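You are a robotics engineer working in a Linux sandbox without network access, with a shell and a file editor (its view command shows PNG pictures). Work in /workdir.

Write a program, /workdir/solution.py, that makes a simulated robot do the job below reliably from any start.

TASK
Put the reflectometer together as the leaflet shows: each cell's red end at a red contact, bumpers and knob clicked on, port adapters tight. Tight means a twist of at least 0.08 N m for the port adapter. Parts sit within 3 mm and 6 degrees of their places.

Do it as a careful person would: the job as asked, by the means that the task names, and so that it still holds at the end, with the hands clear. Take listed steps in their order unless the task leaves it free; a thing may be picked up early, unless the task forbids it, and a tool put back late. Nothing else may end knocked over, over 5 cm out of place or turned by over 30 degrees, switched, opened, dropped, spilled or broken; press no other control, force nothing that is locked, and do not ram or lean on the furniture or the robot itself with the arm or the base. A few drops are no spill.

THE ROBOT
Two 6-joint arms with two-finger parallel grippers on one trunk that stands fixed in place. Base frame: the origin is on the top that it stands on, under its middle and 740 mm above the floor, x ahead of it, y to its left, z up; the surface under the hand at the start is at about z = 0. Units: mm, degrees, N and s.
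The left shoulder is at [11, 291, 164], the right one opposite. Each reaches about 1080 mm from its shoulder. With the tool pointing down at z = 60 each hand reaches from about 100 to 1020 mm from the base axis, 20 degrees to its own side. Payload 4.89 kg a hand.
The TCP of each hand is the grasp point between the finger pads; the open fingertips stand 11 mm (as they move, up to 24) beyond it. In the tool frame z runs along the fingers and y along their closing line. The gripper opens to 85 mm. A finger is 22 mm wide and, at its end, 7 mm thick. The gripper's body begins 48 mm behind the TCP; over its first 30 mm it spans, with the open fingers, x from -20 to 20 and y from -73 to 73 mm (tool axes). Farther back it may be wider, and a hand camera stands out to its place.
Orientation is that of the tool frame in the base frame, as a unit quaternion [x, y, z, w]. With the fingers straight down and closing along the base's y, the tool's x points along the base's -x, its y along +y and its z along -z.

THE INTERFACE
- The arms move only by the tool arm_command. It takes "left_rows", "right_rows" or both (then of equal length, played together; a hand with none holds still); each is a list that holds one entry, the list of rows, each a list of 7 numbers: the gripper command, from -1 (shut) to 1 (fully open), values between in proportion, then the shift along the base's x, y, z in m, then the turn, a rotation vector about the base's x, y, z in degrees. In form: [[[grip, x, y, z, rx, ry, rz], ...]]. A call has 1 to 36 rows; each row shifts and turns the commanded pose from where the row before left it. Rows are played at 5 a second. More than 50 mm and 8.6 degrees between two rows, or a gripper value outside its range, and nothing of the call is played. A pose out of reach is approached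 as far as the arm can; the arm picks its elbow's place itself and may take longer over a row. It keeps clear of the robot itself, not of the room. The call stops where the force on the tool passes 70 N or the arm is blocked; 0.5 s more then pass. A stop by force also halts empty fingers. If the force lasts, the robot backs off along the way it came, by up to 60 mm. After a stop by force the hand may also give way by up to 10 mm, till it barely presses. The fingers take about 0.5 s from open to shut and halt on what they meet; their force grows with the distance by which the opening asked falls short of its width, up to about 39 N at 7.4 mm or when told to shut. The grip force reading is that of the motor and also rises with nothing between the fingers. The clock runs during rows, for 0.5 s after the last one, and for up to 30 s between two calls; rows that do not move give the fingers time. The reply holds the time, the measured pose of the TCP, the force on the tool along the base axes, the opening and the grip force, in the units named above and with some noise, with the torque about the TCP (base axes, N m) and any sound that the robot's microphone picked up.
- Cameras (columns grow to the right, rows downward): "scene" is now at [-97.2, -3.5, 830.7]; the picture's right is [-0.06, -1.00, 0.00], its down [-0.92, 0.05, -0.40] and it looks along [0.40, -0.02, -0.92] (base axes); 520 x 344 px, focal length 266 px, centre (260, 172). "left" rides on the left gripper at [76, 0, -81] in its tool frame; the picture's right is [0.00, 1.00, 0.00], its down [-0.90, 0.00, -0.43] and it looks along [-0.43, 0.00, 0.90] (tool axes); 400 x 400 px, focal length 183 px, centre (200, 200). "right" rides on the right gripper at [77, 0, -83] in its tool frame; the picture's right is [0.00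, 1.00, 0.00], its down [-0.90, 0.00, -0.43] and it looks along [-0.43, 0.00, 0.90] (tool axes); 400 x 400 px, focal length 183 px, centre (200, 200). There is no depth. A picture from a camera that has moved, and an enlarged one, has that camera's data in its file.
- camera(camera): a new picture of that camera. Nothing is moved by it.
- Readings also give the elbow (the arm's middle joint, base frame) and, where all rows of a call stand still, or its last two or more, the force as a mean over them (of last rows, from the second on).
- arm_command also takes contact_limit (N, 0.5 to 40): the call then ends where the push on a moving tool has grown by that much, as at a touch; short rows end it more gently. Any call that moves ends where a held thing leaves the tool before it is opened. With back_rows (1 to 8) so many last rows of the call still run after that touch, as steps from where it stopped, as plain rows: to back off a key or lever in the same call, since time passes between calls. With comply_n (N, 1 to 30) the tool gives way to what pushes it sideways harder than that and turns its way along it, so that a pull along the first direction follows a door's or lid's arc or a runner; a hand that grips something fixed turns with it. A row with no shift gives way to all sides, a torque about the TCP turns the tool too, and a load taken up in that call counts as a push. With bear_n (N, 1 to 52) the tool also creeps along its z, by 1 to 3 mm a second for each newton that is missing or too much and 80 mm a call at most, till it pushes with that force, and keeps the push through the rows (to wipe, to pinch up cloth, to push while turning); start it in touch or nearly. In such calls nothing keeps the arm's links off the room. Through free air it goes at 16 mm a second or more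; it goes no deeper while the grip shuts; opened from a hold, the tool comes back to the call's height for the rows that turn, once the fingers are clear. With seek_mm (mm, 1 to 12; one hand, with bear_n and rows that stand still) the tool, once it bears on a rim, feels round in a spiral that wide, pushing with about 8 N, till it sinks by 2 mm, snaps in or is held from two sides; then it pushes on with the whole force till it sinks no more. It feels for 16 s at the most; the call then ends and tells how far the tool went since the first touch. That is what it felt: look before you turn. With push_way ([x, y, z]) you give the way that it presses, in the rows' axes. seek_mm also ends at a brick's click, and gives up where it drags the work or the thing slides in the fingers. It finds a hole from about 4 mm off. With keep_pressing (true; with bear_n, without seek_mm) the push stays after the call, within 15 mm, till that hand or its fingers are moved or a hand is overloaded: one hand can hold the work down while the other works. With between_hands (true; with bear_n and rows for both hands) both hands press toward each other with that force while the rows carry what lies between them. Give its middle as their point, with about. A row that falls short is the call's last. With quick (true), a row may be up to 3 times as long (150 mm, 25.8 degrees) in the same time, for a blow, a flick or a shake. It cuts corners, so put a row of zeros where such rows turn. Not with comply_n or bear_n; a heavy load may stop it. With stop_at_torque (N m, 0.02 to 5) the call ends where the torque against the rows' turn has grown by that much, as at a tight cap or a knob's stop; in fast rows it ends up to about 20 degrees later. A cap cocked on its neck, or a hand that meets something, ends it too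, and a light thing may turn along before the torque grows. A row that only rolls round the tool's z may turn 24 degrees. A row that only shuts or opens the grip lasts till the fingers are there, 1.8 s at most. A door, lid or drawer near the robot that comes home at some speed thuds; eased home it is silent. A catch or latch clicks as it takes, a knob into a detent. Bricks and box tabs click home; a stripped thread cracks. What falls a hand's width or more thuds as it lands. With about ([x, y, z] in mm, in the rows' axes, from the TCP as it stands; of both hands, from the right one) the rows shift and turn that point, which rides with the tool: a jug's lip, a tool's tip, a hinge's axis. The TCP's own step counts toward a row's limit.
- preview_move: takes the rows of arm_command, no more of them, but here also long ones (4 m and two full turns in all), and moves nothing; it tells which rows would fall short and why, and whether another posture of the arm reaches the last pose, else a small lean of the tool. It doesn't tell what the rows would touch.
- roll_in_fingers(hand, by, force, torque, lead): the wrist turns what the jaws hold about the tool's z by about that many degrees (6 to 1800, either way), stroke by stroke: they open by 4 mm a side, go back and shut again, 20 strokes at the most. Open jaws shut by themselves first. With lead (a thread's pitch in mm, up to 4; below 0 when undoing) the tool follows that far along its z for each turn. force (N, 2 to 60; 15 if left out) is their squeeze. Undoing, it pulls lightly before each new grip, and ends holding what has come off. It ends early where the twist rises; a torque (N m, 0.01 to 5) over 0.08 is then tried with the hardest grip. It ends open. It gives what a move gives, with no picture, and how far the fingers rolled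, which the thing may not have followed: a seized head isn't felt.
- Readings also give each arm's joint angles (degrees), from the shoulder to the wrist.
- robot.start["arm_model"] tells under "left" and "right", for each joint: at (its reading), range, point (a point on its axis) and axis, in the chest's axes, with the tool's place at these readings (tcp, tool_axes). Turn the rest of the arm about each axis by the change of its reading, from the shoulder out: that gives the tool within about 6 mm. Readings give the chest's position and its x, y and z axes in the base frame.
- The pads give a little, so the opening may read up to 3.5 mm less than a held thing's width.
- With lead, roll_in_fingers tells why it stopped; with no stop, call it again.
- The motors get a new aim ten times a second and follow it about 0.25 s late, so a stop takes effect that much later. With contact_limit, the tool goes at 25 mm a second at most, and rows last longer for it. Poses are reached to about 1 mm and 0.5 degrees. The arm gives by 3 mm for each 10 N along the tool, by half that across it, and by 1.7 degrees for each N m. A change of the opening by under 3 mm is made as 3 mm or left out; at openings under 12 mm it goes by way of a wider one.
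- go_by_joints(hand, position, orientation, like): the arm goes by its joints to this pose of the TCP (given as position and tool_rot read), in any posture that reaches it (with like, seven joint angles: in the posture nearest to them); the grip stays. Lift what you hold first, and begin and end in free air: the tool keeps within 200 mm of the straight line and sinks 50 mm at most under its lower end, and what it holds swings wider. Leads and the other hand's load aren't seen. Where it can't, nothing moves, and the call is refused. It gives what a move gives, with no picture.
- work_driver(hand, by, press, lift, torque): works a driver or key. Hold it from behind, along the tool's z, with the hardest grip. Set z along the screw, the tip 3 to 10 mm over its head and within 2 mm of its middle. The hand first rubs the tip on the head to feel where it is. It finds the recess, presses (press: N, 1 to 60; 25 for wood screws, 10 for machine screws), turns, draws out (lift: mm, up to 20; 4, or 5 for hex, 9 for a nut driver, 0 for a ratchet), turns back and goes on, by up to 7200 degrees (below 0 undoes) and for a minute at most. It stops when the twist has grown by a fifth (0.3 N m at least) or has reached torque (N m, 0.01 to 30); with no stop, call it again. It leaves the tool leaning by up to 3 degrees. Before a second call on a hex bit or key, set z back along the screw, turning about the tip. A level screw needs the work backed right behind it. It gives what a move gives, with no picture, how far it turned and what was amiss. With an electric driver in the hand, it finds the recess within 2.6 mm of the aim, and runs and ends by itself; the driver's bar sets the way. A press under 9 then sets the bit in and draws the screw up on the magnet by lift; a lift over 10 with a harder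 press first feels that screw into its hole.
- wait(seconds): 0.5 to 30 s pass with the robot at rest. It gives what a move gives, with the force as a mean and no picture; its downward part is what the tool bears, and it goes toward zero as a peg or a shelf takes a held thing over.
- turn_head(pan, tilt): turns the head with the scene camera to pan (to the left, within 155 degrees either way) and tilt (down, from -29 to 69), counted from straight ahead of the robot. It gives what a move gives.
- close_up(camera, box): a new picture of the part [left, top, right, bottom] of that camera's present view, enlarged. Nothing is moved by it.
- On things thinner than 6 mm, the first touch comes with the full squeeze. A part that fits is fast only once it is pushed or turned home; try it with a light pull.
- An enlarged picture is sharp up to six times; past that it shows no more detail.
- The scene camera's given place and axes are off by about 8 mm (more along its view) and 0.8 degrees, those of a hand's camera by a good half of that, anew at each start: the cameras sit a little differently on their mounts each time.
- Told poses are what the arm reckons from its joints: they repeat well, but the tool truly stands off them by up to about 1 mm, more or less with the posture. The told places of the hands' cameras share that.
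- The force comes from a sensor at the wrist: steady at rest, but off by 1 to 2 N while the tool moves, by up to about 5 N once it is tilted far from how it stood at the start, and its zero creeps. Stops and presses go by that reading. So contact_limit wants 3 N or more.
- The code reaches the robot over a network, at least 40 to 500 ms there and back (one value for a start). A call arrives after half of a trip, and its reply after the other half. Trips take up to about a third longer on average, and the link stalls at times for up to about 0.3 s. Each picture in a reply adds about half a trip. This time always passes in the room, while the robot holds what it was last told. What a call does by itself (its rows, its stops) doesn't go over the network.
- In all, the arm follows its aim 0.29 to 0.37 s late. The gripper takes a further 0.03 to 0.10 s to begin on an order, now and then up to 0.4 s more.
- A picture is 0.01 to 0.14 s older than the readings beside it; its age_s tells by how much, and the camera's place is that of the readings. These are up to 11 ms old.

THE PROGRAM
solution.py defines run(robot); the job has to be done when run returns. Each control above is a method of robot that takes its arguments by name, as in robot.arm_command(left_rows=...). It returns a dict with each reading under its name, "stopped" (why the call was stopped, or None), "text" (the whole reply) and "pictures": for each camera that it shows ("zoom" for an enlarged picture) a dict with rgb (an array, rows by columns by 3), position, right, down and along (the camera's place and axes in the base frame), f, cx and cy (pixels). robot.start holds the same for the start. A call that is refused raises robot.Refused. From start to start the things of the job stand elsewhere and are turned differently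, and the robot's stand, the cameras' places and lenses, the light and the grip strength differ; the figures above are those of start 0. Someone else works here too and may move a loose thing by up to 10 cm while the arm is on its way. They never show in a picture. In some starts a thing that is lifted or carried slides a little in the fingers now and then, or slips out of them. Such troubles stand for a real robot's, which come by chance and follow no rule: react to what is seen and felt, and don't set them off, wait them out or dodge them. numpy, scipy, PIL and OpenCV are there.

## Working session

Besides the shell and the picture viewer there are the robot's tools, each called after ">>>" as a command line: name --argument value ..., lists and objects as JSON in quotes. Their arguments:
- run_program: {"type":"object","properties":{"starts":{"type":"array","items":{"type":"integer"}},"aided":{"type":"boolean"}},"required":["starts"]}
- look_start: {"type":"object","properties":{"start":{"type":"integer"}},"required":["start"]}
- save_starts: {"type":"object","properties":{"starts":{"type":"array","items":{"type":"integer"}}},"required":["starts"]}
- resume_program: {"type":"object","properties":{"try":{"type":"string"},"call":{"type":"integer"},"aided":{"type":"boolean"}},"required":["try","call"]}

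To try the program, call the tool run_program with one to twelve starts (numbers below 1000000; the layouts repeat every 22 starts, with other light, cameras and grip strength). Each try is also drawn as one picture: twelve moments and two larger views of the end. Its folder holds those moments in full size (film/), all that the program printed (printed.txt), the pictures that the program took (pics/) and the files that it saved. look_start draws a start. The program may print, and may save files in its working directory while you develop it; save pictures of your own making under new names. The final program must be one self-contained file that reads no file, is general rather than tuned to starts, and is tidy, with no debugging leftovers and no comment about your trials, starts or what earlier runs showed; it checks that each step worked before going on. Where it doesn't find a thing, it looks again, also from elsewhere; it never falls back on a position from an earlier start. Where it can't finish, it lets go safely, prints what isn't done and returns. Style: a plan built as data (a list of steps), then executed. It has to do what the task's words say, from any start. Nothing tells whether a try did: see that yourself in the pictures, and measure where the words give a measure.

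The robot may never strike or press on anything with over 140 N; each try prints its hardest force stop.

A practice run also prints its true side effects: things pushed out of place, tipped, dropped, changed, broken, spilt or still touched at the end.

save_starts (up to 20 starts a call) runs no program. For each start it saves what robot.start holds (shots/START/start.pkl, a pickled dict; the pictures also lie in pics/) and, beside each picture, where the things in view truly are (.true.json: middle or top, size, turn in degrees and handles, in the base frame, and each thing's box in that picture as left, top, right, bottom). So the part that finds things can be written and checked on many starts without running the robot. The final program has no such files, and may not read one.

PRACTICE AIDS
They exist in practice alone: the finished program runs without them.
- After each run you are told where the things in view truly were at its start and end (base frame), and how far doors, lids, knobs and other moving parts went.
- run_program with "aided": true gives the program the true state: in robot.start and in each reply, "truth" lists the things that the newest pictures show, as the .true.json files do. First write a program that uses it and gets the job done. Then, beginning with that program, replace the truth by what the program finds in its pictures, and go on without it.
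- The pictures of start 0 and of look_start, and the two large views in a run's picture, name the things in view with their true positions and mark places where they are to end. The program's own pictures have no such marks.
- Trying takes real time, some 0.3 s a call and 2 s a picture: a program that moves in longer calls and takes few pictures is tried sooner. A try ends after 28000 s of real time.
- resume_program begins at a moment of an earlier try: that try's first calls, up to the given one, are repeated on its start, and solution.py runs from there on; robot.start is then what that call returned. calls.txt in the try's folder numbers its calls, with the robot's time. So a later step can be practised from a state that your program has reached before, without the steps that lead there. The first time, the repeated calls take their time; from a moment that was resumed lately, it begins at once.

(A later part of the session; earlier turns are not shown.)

```bash
cd /workdir && cat src/50*
```

```text
# --------------------------------------------------------------------------- the arms

UPPER_ARM, FOREARM, SIDESTEP, WRIST_LINK, TOOL_LENGTH = 425, 392, 134, 100, 242
DOWN = frame(np.diag([-1.0, 1.0, -1.0]))
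HEAD_POST = np.array([[0, 0, 0, 55], *([5 - z / 9, 0, z, 27] for z in range(40, 600, 25))], float)


class Setback(Exception):
    """Something did not go as planned, and the step has to be taken up again."""


class Lost(Setback):
    """A part has left the fingers or the place where it lay; it was last known to be near a point."""

    def __init__(self, message, point):
        super().__init__(message)
        self.point = point


def tip_reach(opening):
    """How far the fingertips stand beyond the TCP."""
    return math.sqrt(57 ** 2 - (opening / 2 - 6) ** 2) - 33


@functools.lru_cache(maxsize=64)
def hand_boxes(opening):
    """The hand in its tool frame: pads, fingers, knuckles and links on both sides, then body, camera and wrist."""
    half, tip = opening / 2, tip_reach(opening)
    side = np.array([[(-11, half, tip - 37), (11, half + 7.3, tip)],
                     [(-8, half + 7, tip - 12), (8, half + 10.3, tip - 4)],
                     [(-8, half + 7, tip - 37), (8, half + 13.3, tip - 12)],
                     [(-19, half + 1, tip - 62), (19, half + 28, tip - 36)],
                     [(-19, 0, -90), (19, max(61, half + 31), -48)]])
    middle = [[(-38, -43, -142), (38, 43, -70)], [(38, -24, -125), (98, 24, -84)], [(-45, -45, -300), (45, 45, -140)]]
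    return np.concatenate([side, np.sort(side * [1, -1, 1], axis=1), middle])


def lowest_of_hand(tool, opening):
    return (hand_boxes(opening) * tool[2, :3]).min(1).sum(1).min() + tool[2, 3]


def hand_solids(opening):
    return [box(*(low + high)[:2] / 2, *(high - low)[:2] + 1, low[2], high[2] + 0.8, "finger")
            for low, high in hand_boxes(opening + 1)[:-3]]


def between(start, end, share):
    return frame(spin(share * spin_of(end @ inv(start))) @ start[:3, :3], start[:3, 3] + share * (end - start)[:3, 3])


class Arm:
    """One arm with its gripper and camera, what it was last told and what it holds."""

    def __init__(self, rig, name):
        self.rig, self.name, self.side = rig, name, 1 if name == "right" else -1
        self.shoulder = np.add(rig.state["arm_model"][name]["point"][0], rig.state["chest position"])
        self.aim, self.grip, self.barred = self.pose, 1.0, []
        self.mount, self.gain, self.calibrated = np.eye(4), None, False
        self.held, self.hold, self.width = None, None, 0.0
        picture = rig.state["pictures"].get(name) or rig.call("camera", camera=name)["pictures"][name]
        self.lens = View(picture, self.mount)
        self.camera = inv(self.pose) @ self.lens.told
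        self.rest = self.pose_at([-160 * self.side, 430, 300, 0, 0, 0])
        self.resting_limbs = self.limbs(self.rest)

    @property
    def pose(self):
        return frame(Rotation.from_quat(self.reading("tool_rot")).as_matrix(), self.reading("position"))

    @property
    def load(self):
        return Thing(self.held, self.pose @ self.hold, True)

    def reading(self, what):
        return self.rig.state[f"{self.name}_{what}"]

    def posture(self, tool):
        """A tool pose as the arm's heading, its reach, the height, the wrist's roll and the tool's slant."""
        x, y, _ = tool[:3, 3] - TOOL_LENGTH * tool[:3, 2] - self.shoulder
        reach = math.sqrt(max(x * x + y * y - SIDESTEP ** 2, 0))
        heading = wrap(math.degrees(math.atan2(y, x) - self.side * math.atan2(SIDESTEP, reach)))
        axes = at(yaw=-heading)[:3, :3] @ tool[:3, :3]
        link = unit(np.array([-axes[2, 2], 0, axes[0, 2]]))
        roll = math.degrees(math.atan2(-link @ axes[:, 1], -link @ axes[:, 0]))
        return np.array([heading, reach, tool[2, 3], roll, *axes[:2, 2]])

    def pose_at(self, posture):
        heading, reach, height, roll, x, y = posture
        along = np.array([x, y, -math.sqrt(1 - x * x - y * y)])
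        back = unit(np.array([along[2], 0, -along[0]]))
        tool = frame(np.column_stack([back, np.cross(along, back), along]),
                     (reach + TOOL_LENGTH * x, self.side * SIDESTEP + TOOL_LENGTH * y, height))
        return at(*self.shoulder[:2], 0, heading) @ tool @ at(yaw=-roll)

    def limbs(self, tool):
        """Balls (x, y, z, radius) that fill the arm from its foot to its wrist, or None if out of reach."""
        heading, reach, _, roll, x, _ = self.posture(tool)
        link, level = unit(np.array([-tool[2, 2], x])), self.shoulder[2]
        out, up = np.array([reach, tool[2, 3] - TOOL_LENGTH * tool[2, 2] - level]) - WRIST_LINK * link
        span = math.hypot(out, up)
        if not 157 < span < 805 or reach < 60 or abs(roll) > 171 or tool[2, 2] > -0.45:
            return None
        angle = math.atan2(up, out) + math.acos((span ** 2 + UPPER_ARM ** 2 - FOREARM ** 2) / (2 * span * UPPER_ARM))
        ahead, above = UPPER_ARM * math.cos(angle), level + UPPER_ARM * math.sin(angle)
        joints = np.array([[0, 0, 0, 76], [0, 0, 70, 60], [0, 0, level, 60], [0, 138, level, 62],
                           [ahead, 138, above, 58], [ahead, 7, above, 55],
                           [out, 7, level + up, 42], [out, SIDESTEP, level + up, 50]], float)
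        balls = np.vstack([np.linspace(a, b, int(norm(b - a) / 35) + 2) for a, b in zip(joints, joints[1:])])
        return np.c_[carry(at(*self.shoulder[:2], 0, heading), balls[:, :3] * [1, self.side, 1]), balls[:, 3]]

    def swing(self, start, end):
        """The way between two poses that turns the arm about its foot, as a function of the share gone."""
        a, b = self.posture(start), self.posture(end)
        return lambda share: self.pose_at(a + share * (b - a))

    def rows(self, poses, start):
        return [[self.grip, *((b - a)[:3, 3] / 1000).tolist(), *spin_of(b @ inv(a)).tolist()]
                for a, b in zip([start, *poses], poses)]

    def play(self, poses, **options):
        """Leads the tool through poses, one to a row; tells whether it got to the last."""
        for first in range(0, len(poses), 36):
            rows = self.rows(poses[first:first + 36], self.aim)
            stopped = self.rig.call("arm_command", **{self.name + "_rows": [rows]}, **options)["stopped"]
            self.aim = poses[first + len(rows) - 1]
            if stopped or norm((self.aim - self.pose)[:3, 3]) > 25:
                self.aim, stopped = self.pose, stopped or "it fell behind"
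            if self.held and ("left the tool" in (stopped or "") or self.reading("opening") < 0.4 * self.width):
                kind, self.held = self.held, None
                raise Lost(f"the {kind.name} slipped out of the fingers", self.pose[:3, 3])
            if stopped:
                return False
        return True

    def path(self, start, end, pace, first=5):
        """Poses, one to a row, that gather speed and slow down again between two poses."""
        near = norm((end - start)[:3, 3]) < 100 and norm(spin_of(end @ inv(start))) < 10
        way = functools.partial(between, start, end) if near else self.swing(start, end)
        rows = np.array(self.rows([way(i / 12) for i in range(1, 13)], start))
        length = 12.6 * max(1000 * norm(rows[:, 1:4], axis=1).max(), 5.5 * norm(rows[:, 4:], axis=1).max())
        for count in itertools.count(1):
            speed = np.minimum(12 * np.minimum(np.arange(count), np.arange(count)[::-1]) + first, pace)
            if speed.sum() >= length:
                return [way(share) for share in np.cumsum(speed) / speed.sum()]

    def go(self, *goals, pace=45.0):
        """Moves through free air by way of the goals, and notes where that way turns out to be barred."""
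        for _ in range(3):
            poses = [pose for ends in zip([self.aim, *goals], goals) for pose in self.path(*ends, pace)]
            if not self.play(poses + poses[-1:]):
                reached = np.argmin([apart(pose, self.pose) for pose in poses])
                self.barred += [pose for pose in poses[reached + 1:] if apart(pose, self.pose) > 25][:1]
                break
            miss = inv(self.aim) @ self.pose
            if norm(miss[:3, 3]) < 2.5 and norm(spin_of(miss)) < 1.5:
                self.aim = between(self.aim, self.pose, 0.2)
                return
            self.aim, goals = self.pose, goals[-1:]
        raise Setback(f"the {self.name} arm did not get where it was sent")

    def creep(self, goal, pace, limit):
        """Moves straight toward a pose until the push on the tool grows by limit; tells whether it got there."""
        count = max(1, math.ceil(norm((goal - self.aim)[:3, 3]) / pace))
        poses = [between(self.aim, goal, (i + 1) / count) for i in range(count)]
        if self.play(poses, contact_limit=limit) and norm((goal - self.pose)[:3, 3]) < 4:
            return True
        self.aim = self.pose
        return False

    def yielding(self, tool, **arguments):
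        """Makes a call in which the arm goes its own way, and reckons where that has left its aim."""
        reply = self.rig.call(tool, **arguments)
        self.aim = shifted(self.pose, -0.35 * UP * max(0, self.reading("wrist_force")[2]))
        return reply

    def bear(self, force, rows=3, **options):
        """Presses straight down."""
        return self.yielding("arm_command", **{self.name + "_rows": [self.rows([self.aim] * rows, self.aim)]},
                             bear_n=force, push_way=[0, 0, -1], **options)

    def can_go(self, *goals):
        """Asks the robot whether it could pass through the goals without meeting itself."""
        poses = []
        for start, end in zip([self.aim, *goals], goals):
            change = abs(self.posture(end) - self.posture(start))
            count = 1 + int(max(change[0] / 22, change[3] / 70))
            poses += [self.swing(start, end)((i + 1) / count) for i in range(count)]
        try:
            return "fall short" not in self.rig.robot.preview_move(
                **{self.name + "_rows": [self.rows(poses[:36], self.aim)]})["text"]
        except self.rig.robot.Refused:
            return True

    def set_opening(self, opening):
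        """Sets the opening that the fingers take during the next move."""
        self.grip = float(np.clip(opening / 42.5 - 1, -1, 1))

    def jaws(self, opening):
        self.set_opening(opening)
        self.play([self.aim])
        return self.reading("opening")

    def look(self, points=None, margin=0.0):
        """A picture from the hand's camera, enlarged to the points and a margin (mm) round them."""
        if points is None:
            picture = self.rig.call("camera", camera=self.name)["pictures"][self.name]
        else:
            lens = self.lens
            lens.told = self.pose @ self.camera
            lens.set_mount(self.mount)
            pixels, spare = lens.project(points), margin * lens.scale(points)[:, None]
            low, high = np.maximum((pixels - spare).min(0), 0), np.minimum((pixels + spare).max(0), lens.size)
            side = int(np.clip(max(high - low), lens.size[0] / 6 + 1, lens.size[0] * 0.8))
            left, top = (int(v) for v in np.clip((low + high - side) / 2, 0, lens.size - side))
            picture = self.rig.call("close_up", camera=self.name,
                                    box=[left, top, left + side, top + side])["pictures"]["zoom"]
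        if self.gain is None:
            self.gain = white_balance(View(picture, self.mount))
        view = View(picture, self.mount, self.gain)
        view.robot = [(hand_solids(self.reading("opening")), self.pose)]
        record(self, picture, view)  #DEV
        return view


class Rig:
    """The robot with its latest readings, its two arms and the camera on its head."""

    def __init__(self, robot):
        self.robot, self.state = robot, dict(robot.start)
        self.arms = [Arm(self, "right"), Arm(self, "left")]
        self.mount = np.eye(4)

    def call(self, tool, **arguments):
        try:
            reply = getattr(self.robot, tool)(**arguments)
        except self.robot.Refused as refusal:
            raise Setback(f"{tool} was refused: {refusal}") from refusal
        self.state.update(reply)
        return reply

    def other(self, arm):
        return self.arms[arm is self.arms[0]]

    def overview(self, zoom=4):
        """The bench as the head sees it, pieced together from enlarged pictures."""
        whole = self.call("camera", camera="scene")["pictures"]["scene"]
        plain, rgb = View(whole, self.mount), cv2.resize(np.float32(whole["rgb"]), None, fx=zoom, fy=zoom)
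        tile = plain.size // zoom
        far, near = plain.project([[640, 0, 0], [-40, 0, 0]])[:, 1]
        for top in np.linspace(far, near - tile[1], math.ceil((near - far) / tile[1] - 0.15)):
            middle = plain.on_plane([plain.centre[0], top + tile[1] / 2], 0)[0]
            first, last = plain.project([[middle, 620, 0], [middle, -620, 0]])[:, 0]
            count = math.ceil((last - first) / tile[0])
            for left in np.linspace(first, last - tile[0], count):
                x, y = (int(v) for v in np.clip([left, top], 0, plain.size - tile))
                part = self.call("close_up", camera="scene",
                                 box=[x, y, x + int(tile[0]), y + int(tile[1])])["pictures"]["zoom"]
                exposure = plain.rgb[y:y + tile[1], x:x + tile[0]].mean() / np.mean(part["rgb"])
                k = zoom * whole["f"] / part["f"]
                warp = [[k, 0, zoom * whole["cx"] - 0.5 - k * (part["cx"] - 0.5)],
                        [0, k, zoom * whole["cy"] - 0.5 - k * (part["cy"] - 0.5)]]
                cv2.warpAffine(np.float32(part["rgb"] * exposure), np.array(warp), rgb.shape[1::-1], rgb,
                               borderMode=cv2.BORDER_TRANSPARENT)
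        picture = dict(whole, rgb=rgb, **{key: zoom * whole[key] for key in ("f", "cx", "cy")})
        record(None, picture, None)  #DEV
        return View(picture, self.mount, white_balance(plain))
```

```bash
cd /workdir && cat src/55*
```

```text
# --------------------------------------------------------------------------- what is where

class Bench:
    """What is known to lie where: the leaflet, the loose things and the work with the parts fitted to it."""

    def __init__(self, arms):
        self.arms, self.leaflet, self.work, self.loose = arms, None, None, []
        self.fitted = [Thing(BACK, np.eye(4))]

    @property
    def things(self):
        return [thing for thing in (self.leaflet, self.work, *self.loose) if thing]

    @property
    def ceiling(self):
        """A height that clears everything but the leaflet."""
        return max([44] + [thing.cloud[:, 2].max() for thing in self.things if thing is not self.leaflet]) + 14

    def bodies(self, but=None):
        return [thing.body for thing in self.things if thing is not but]

    def obstacles(self, but=None, above=-np.inf):
        points = np.vstack([np.empty((0, 3))] + [thing.cloud for thing in self.things if thing is not but])
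        return points[points[:, 2] > above]

    def near(self, pose, kind, but=None):
        """The points of things that a hand working at a part in this pose could meet."""
        points = self.obstacles(but, pose[2, 3] - 25)
        return points[norm(points[:, :2] - pose[:2, 3], axis=1) < kind.radius + 50 + 2 * points[:, 2]]

    def is_under(self, point):
        return abs(point[1] - self.leaflet.pose[1, 3]) < BEFORE_LEAFLET[1, 1]

    def could_lie(self, thing):
        """Whether a thing that seems to have been seen is neither in the air nor in another."""
        kind, points = thing.kind, self.obstacles(self.leaflet)
        return (min(thing.cloud[:, 2].min(), gap(kind.bounds, thing.pose, points)) < 7
                and gap(kind.bounds * [0.6, 0.6, 1], thing.pose, points) > -4 - 20 * kind.large)

    def missing(self, part):
        kinds = [thing.kind for thing in self.fitted + self.loose] + [arm.held for arm in self.arms if arm.held]
        return part.count - sum(kind.part is part for kind in kinds)

    def seat_of(self, step):
        return self.work.pose @ next(part.pose for part in self.fitted if part.kind is step.base) @ step.seat

    def seats_of(self, step):
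        """A step's seat in each of the turns that leave its part looking the same."""
        return [self.seat_of(step) @ at(yaw=yaw) for yaw in range(0, 360, step.kind.period or 15)]

    def misfit(self, step, pose):
        """How far a pose is from a step's seat: sideways (mm), upward (mm) and in angle (degrees)."""
        off = inv(self.seat_of(step)) @ pose
        turn = abs(wrap(yaw_of(off), step.kind.period)) if step.kind.period else 0
        return norm(off[:2, 3]), off[2, 3], max(turn, tilt_of(off))

    def is_at_seat(self, step, thing):
        aside, up, angle = self.misfit(step, thing.pose)
        return thing.kind is step.kind and aside < 5 and up < step.rest + 2.5 and angle < 4

    def fit(self, step, thing):
        """Makes a loose thing that sits in a step's seat a part of the work."""
        seat = self.seat_of(step)
        if thing.kind.large:
            off = inv(seat) @ thing.pose
            seat = seat @ at(*np.clip(off[:2, 3], -1.2, 1.2), 0, np.clip(yaw_of(off), -0.7, 0.7))
        self.loose.remove(thing)
        self.fitted.append(Thing(thing.kind, inv(self.work.pose) @ seat))
        self.work.kind = Kind("work", [solid.moved(part.pose) for part in self.fitted for solid in part.kind.solids],
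                              "orange", 360)


# --------------------------------------------------------------------------- planning moves

# A way to take a thing: by which arm and grip, the tool's pose in the thing's frame, the kind that is then
# carried and its pose in the tool, whether it can go straight to its seat, and the cost.
Pick = namedtuple("Pick", "arm grip grasp kind hold direct cost")
FOOT_ROOM = 112


def grasp_pose(kind, grip, turn, lean=0, low=False):
    """The tool's pose in a part's frame. A leaning tool leans away from its camera, the pads upright."""
    sine = math.sin(math.radians(lean))
    offset, floor = min(6.0, 15 * sine), max(1.8, grip.z / 2) if low and not kind.large else grip.z
    tips = at(grip.x, grip.y, floor + (11 - offset) * sine, grip.yaw + turn)
    return tips @ frame(spin([0, lean, 0])) @ DOWN @ at(offset, 0, -tip_reach(grip.width))


def grasps(thing, grip, lean, direct):
    """The tool's poses in a thing's frame, each with the kind that is then carried and its pose in the tool.

    The direct way with a tipped part is a leaning grasp that can be swung over to right it.
    """
    kind = thing.kind
    if kind.righted and direct:
        (righted, tipping), sine, cosine = kind.righted, math.sin(math.radians(lean)), math.cos(math.radians(lean))
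        tips = at(yaw=grip.yaw) @ at(1 + 11 * cosine - righted.size[2] / 2, 0, 1.8 + 11 * sine)
        pose = tips @ frame(spin([0, lean, 0])) @ DOWN @ at(z=-tip_reach(grip.width), yaw=180 * (lean < 45))
        turns = range(0, 360, kind.period or 15) if lean > 30 and grip is kind.grips[0] else ()
        return [(at(yaw=turn) @ pose, righted, inv(pose) @ tipping) for turn in turns]
    if direct and lean > 35 * bool(kind.period):
        return []
    poses = [grasp_pose(kind, grip, turn, lean, not direct and tilt_of(thing.pose) < 4)
             for turn in range(0, 360, 180 if kind.period else 15)]
    return [(pose, kind, inv(pose)) for pose in poses]


def cheapest(options):
    """Of (cost, ...) options those that are possible, the cheapest first."""
    return sorted((option for option in options if option[0] < np.inf), key=lambda option: option[0])


class Planner:
    """Chooses poses and ways that keep a hand clear of things and of the robot, and travels those ways."""

    def __init__(self, rig, bench):
        self.rig, self.bench, self.failures = rig, bench, []

    def forget_failures(self):
        self.failures = []
        for arm in self.rig.arms:
            arm.barred = []

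    # ---- keeping clear

    def room(self, arm, tool):
        """How far the hand and its load are from the robot itself; far below 0 if the pose is out of reach."""
        limbs, other = arm.limbs(tool), self.rig.other(arm)
        if limbs is None:
            return -1000.0
        balls, leaflet = np.vstack([HEAD_POST, other.resting_limbs]), self.bench.leaflet
        gaps = [(norm(limbs[:, None, :3] - balls[:, :3], axis=2) - limbs[:, 3:] - balls[:, 3]).min()]
        gaps += [apart(tool, barred) - 20 for barred in arm.barred]
        if leaflet:
            gaps.append(gap(LEAFLET_FACE, leaflet.pose @ LEAFLET_SLOPE, limbs[:, :3], limbs[:, 3]) - 15)
        balls, wrist = np.vstack([balls, limbs[:-9]]), limbs[-9:]
        if wrist[-1, 2] < 175:
            gaps += [gap(thing.kind.bounds, thing.pose, wrist[:, :3], wrist[:, 3] + 25)
                     for thing in self.bench.things if thing is not leaflet] + [wrist[-1, 2] - 90]
        if arm.held:
            gaps.append(gap(arm.held.bounds, tool @ arm.hold, balls[:, :3], balls[:, 3]) + 15)
        return min(*gaps, gap(hand_boxes(60), tool, balls[:, :3], balls[:, 3]))

    def strain(self, arm, tool, opening, points, slack=2.0):
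        """The cost of working at a pose: 0 with room all round, infinite where the hand surely does not fit."""
        room = self.room(arm, tool) if lowest_of_hand(tool, opening) > 0 else 0
        clear = gap(hand_boxes(opening), tool, points) if room > 5 else -np.inf
        if clear < -slack:
            return np.inf
        failed = sum(arm is by and norm((tool - tried)[:3, 3]) < 25
                     and norm(spin_of(tool @ inv(tried)) * [3, 3, 1]) < 28 for by, tried in self.failures)
        stretch = max(0, norm(tool[:2, 3] - arm.shoulder[:2]) - 600)
        return max(0, 32 - room) / 2 + max(0, 10 - clear) ** 2 / 8 + 20 * (clear < 0) + 25 * failed + stretch / 20

    def effort(self, arm, tool):
        return abs(arm.posture(tool) - arm.posture(arm.aim)) @ [0.02, 0, 0, 0.006, 0, 0]

    def backed_off(self, tool):
        """The tool drawn back along its fingers until they are above everything."""
        return tool @ at(z=min(0, (self.bench.ceiling + 26 - tool[2, 3]) / tool[2, 2]))

    def hover(self, tool, kind, hold):
        """The tool raised until the part in it is above everything else."""
        return shifted(tool, UP * max(0, self.bench.ceiling - carry(tool @ hold, kind.cloud)[:, 2].min()))

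    def way_out(self, arm):
        """The poses that take a hand up from among things, its load first drawn away from the arms' feet."""
        if not arm.held:
            slanted = self.backed_off(arm.aim)
            rise = (slanted - arm.aim)[2, 3]
            best = max(slanted, shifted(arm.aim, UP * rise), key=lambda pose: self.is_free(arm, [arm.aim, pose]))
            return [best] if rise > 3 else []
        if self.hover(arm.aim, arm.held, arm.hold)[2, 3] < arm.aim[2, 3] + 5:
            return []
        poses = []
        for foot in (each.shoulder for each in self.rig.arms):
            spokes = (carry(arm.aim @ arm.hold, arm.held.cloud) - foot) * [1, 1, 0]
            spoke = spokes[norm(spokes, axis=1).argmin()]
            if norm(spoke) < FOOT_ROOM:
                poses = [shifted(arm.aim, UP * 10), shifted(arm.aim, UP * 12 + FOOT_ROOM * unit(spoke) - spoke)]
        last = [arm.aim, *poses][-1]
        straight = self.hover(last, arm.held, arm.hold)
        slanted = self.hover(self.backed_off(shifted(last, UP * 18)), arm.held, arm.hold)
        if min(self.clearance(arm, slanted), 10) > self.clearance(arm, straight) + 2:
            return [*poses, shifted(last, UP * 18), slanted]
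        return [*poses, straight]

    def clearance(self, arm, tool, points=None):
        """How far, up to 20 mm, the hand and its load are from everything high enough to be met on the way."""
        points = self.bench.obstacles(above=30) if points is None else points
        points = points[norm(points[:, :2] - tool[:2, 3], axis=1) < 240]
        load = gap(arm.held.bounds, tool @ arm.hold, points) + 6 if arm.held else np.inf
        short_of_easel = (self.bench.leaflet.pose - tool)[0, 3] + 140 if self.bench.leaflet else np.inf
        return min(self.room(arm, tool) - 5, load, gap(hand_boxes(60), tool, points), short_of_easel, 20)

    def is_free(self, arm, poses):
        """Whether a way through poses keeps its distance, or at least gains it from either end."""
        points, tools = self.bench.obstacles(above=30), poses[:1]
        for ends in zip(poses, poses[1:]):
            tools += arm.path(*ends, 40, 40)
        first, last = (self.clearance(arm, tool, points) for tool in (tools[0], tools[-1]))
        return all(self.clearance(arm, tools[i], points) >= min(first + i - 4, last + len(tools) - i - 5, 14)
                   for i in sorted(range(len(tools)), key=lambda index: index % 5))

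    def route(self, arm, start, goal):
        """The poses to pass on a short way between two poses that keeps clear of everything."""
        ends, options = np.array([arm.posture(start), arm.posture(goal)]), [(0, [])]
        for lift, reach, roll in itertools.product((0, 50, 120, 260), (None, 520, 440, 380, 320), ((0, 1), (0, 0), (1, 1))):
            vias = ends + [0, 0, lift, 0, 0, 0]
            vias[:, 1], vias[:, 2], vias[:, 3] = reach or vias[:, 1], np.minimum(vias[:, 2], 340), ends[roll, 3]
            legs = np.diff([ends[0], *vias, ends[1]], axis=0) * [8, 1, 1, 4, 0, 0]
            options.append((norm(legs, axis=1).sum(), [arm.pose_at(posture) for posture in vias]))
        for _, vias in cheapest(options):
            if self.is_free(arm, [start, *vias, goal]):
                return [*vias, goal]
        raise Setback(f"the {arm.name} arm has no free way")

    def way(self, arm, goal):
        first = self.way_out(arm)
        return [*first, *self.route(arm, [arm.aim, *first][-1], goal)]

    def travel(self, arm, goal):
        """Takes a hand from wherever it is to a pose in free air, the other arm out of its way."""
        self.park(self.rig.other(arm))
        if norm((arm.aim - goal)[:3, 3]) > 2 or norm(spin_of(goal @ inv(arm.aim))) > 1:
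            arm.go(*self.way(arm, goal))

    def park(self, arm):
        if norm((arm.aim - arm.rest)[:3, 3]) > 20:
            high = shifted(arm.aim, UP * max(0, 330 - arm.aim[2, 3]))
            arm.go(*(self.way(arm, arm.rest) if self.bench.leaflet else [high, *self.route(arm, high, arm.rest)]))

    def allows(self, arm, *poses):
        """Whether the robot agrees that an arm can go through poses; if not, the last is shunned from now on."""
        self.park(self.rig.other(arm))
        with contextlib.suppress(Setback):
            if arm.can_go(*self.way(arm, poses[0]), *poses[1:]):
                return True
        note("not allowed", arm.name, poses[-1])  #DEV
        self.failures.append((arm, poses[-1]))
        return False

    # ---- choosing poses

    def easiest(self, tools, opening, points):
        """The arm and the one of these tool poses with which work is easiest."""
        options = [(self.strain(arm, tool, opening, points) + self.strain(arm, self.backed_off(tool), opening, ())
                    + self.effort(arm, tool), arm, tool) for arm in self.rig.arms if not arm.held for tool in tools]
        for _, arm, tool in cheapest(options)[:12]:
            if self.allows(arm, self.backed_off(tool), tool):
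                return arm, tool
        raise Setback("neither hand can get there")

    def deliveries(self, arm, thing, hold, width, places):
        """The costs and poses of those places that an arm can bring a thing to, the best first."""
        kind, points, options = thing.kind, self.bench.near(places[0], thing.kind, thing), []
        for place in places:
            tool = place @ inv(hold)
            cost = self.strain(arm, tool, width + 4, points)
            if cost < np.inf:
                cost += self.strain(arm, self.hover(tool, kind, hold), width, ())
            options.append((cost + (self.effort(arm, tool) if arm.held else abs(arm.posture(tool)[3]) / 150), place))
        return cheapest(options)

    def picks(self, thing, step, detour, leans=(0, 15, 25, 35, 45, 55)):
        """The ways to take a thing, the best first. The detour is the cost of setting it down on the way."""
        kind, points, picks = thing.kind, self.bench.near(thing.pose, thing.kind, thing), []
        seats, slack = self.bench.seats_of(step), 2 if thing.seen_close else 8
        for lean, direct in itertools.product(leans, (True, False)):
            toll = 0 if direct and kind.righted else lean / 3 + 10 * bool(lean) + (0 if direct else detour)
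            if min([999, *(pick.cost for pick in picks)]) < toll:
                continue
            for arm, grip in itertools.product(self.rig.arms, kind.grips):
                onward, to_seat = None, direct and not kind.righted
                for grasp, carried, hold in grasps(thing, grip, lean, direct):
                    tool = thing.pose @ grasp
                    cost = self.strain(arm, tool, grip.width + 8, points, slack)
                    if cost == np.inf:
                        continue
                    if onward is None or kind.period:
                        onward = self.deliveries(arm, thing, hold, grip.width, seats) if to_seat else [(0,)]
                    cost += self.strain(arm, self.backed_off(tool), grip.width + 8, points[points[:, 2] > 40], slack)
                    if onward and cost < np.inf:
                        cost += max(0, onward[0][0] - 12) + onward[0][0] / 4 + toll + grip.cost + self.effort(arm, tool)
                        picks.append(Pick(arm, grip, grasp, carried, hold, to_seat, cost))
        return sorted(picks, key=lambda pick: pick.cost)

    def lookout(self, arm, tool, thing):
        """A pose near a tool pose at a thing from which the camera sees that as nearly from above as it can."""
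        looking = tool if (tool @ arm.camera)[2, 2] < -0.82 else at(*tool[:3, 3], yaw_of(tool)) @ DOWN
        lifted = shifted(self.backed_off(looking), UP * max(0, thing.kind.radius - 60))
        across = (thing.pose - lifted @ arm.camera)[:3, 3] + lifted[:3, 0] * max(0, thing.kind.radius - 40) * 0.8
        for share in (0.9, 0.6, 0.3):
            pose = shifted(lifted, across * [share, share, 0])
            if self.room(arm, pose) > 32 and gap(hand_boxes(70), pose, self.bench.obstacles(above=40)) > 10:
                return pose
        return self.backed_off(tool)

    def beside(self, arm, seat):
        """A place next to a seat over which a large part can be held without hiding the work from the camera."""
        options = [(1000, seat)]
        for place in (seat @ at(x, y) for x, y in ((0, -130), (0, 130), (-150, 0), (150, 0))):
            tool = self.hover(place @ inv(arm.hold), arm.held, arm.hold)
            cost = tool[:3, 0] @ place[:3, 3] / 20 + self.strain(arm, tool, 30, ())
            options.append((cost - 10 * self.clearance(arm, tool), place))
        return cheapest(options)[0][1]

    def free_spots(self, arm, points):
        """The costs and middles of a few free patches of the bench near what an arm holds."""
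        low, spots, chosen = points[points[:, 2] < 150, :2], [], []
        for spot in np.array(list(itertools.product(range(130, 470, 20), range(-400, 401, 20)))):
            feet = min(norm(spot - each.shoulder[:2]) for each in self.rig.arms)
            if feet > 280 and norm(spot) > 190 and norm(spot - arm.shoulder[:2]) < 680:
                free = norm(low - spot, axis=1).min() - arm.held.size[1] / 2
                spots.append((max(0, 60 - free) + norm(arm.aim[:2, 3] - spot) / 40 + abs(spot[1]) / 60, spot))
        for cost, spot in cheapest(spots):
            if len(chosen) < 16 and all(norm(spot - other) > 30 for _, other in chosen):
                chosen.append((cost, spot))
        return chosen

    def clearing(self, arm, step):
        """The costs and poses of free places where an arm can set its load down to be taken again."""
        kind, held, grasp, points = arm.held, arm.load.pose, inv(arm.hold), self.bench.obstacles()[::3]
        lying = np.eye(4) if grasp[2, 2] < -0.5 else frame(DOWN @ arm.hold)
        height = max(-carry(lying, kind.cloud)[:, 2].min(), 0.5 - lowest_of_hand(lying @ grasp, arm.width + 10))
        options, weighed = [], []
        for cost, spot in self.free_spots(arm, points):
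            close, turns = points[norm(points[:, :2] - spot, axis=1) < 260], []
            for place in (at(*spot, height, turn) @ lying for turn in range(-180, 180, 20)):
                free = min(gap(kind.bounds, place, close), 35)
                strain = self.strain(arm, place @ grasp, arm.width + 10, close) if free > 6 else np.inf
                if strain < np.inf:
                    strain += self.strain(arm, self.backed_off(place @ grasp), arm.width + 10, ())
                turns.append((cost / 2 + strain + norm(spin_of(place @ inv(held))) / 60 + (35 - free) / 2, place))
            options += cheapest(turns)[:13 if kind.righted else 4:3]
        for cost, place in cheapest(options):
            if all(cost < best for best, _ in weighed):
                onward = self.picks(Thing(kind, place, True), step, np.inf, (35, 55) if kind.righted else (0,))
                weighed.append((cost + (max(0, onward[0].cost - 8) if onward else 60), place))
        return cheapest(weighed)
```

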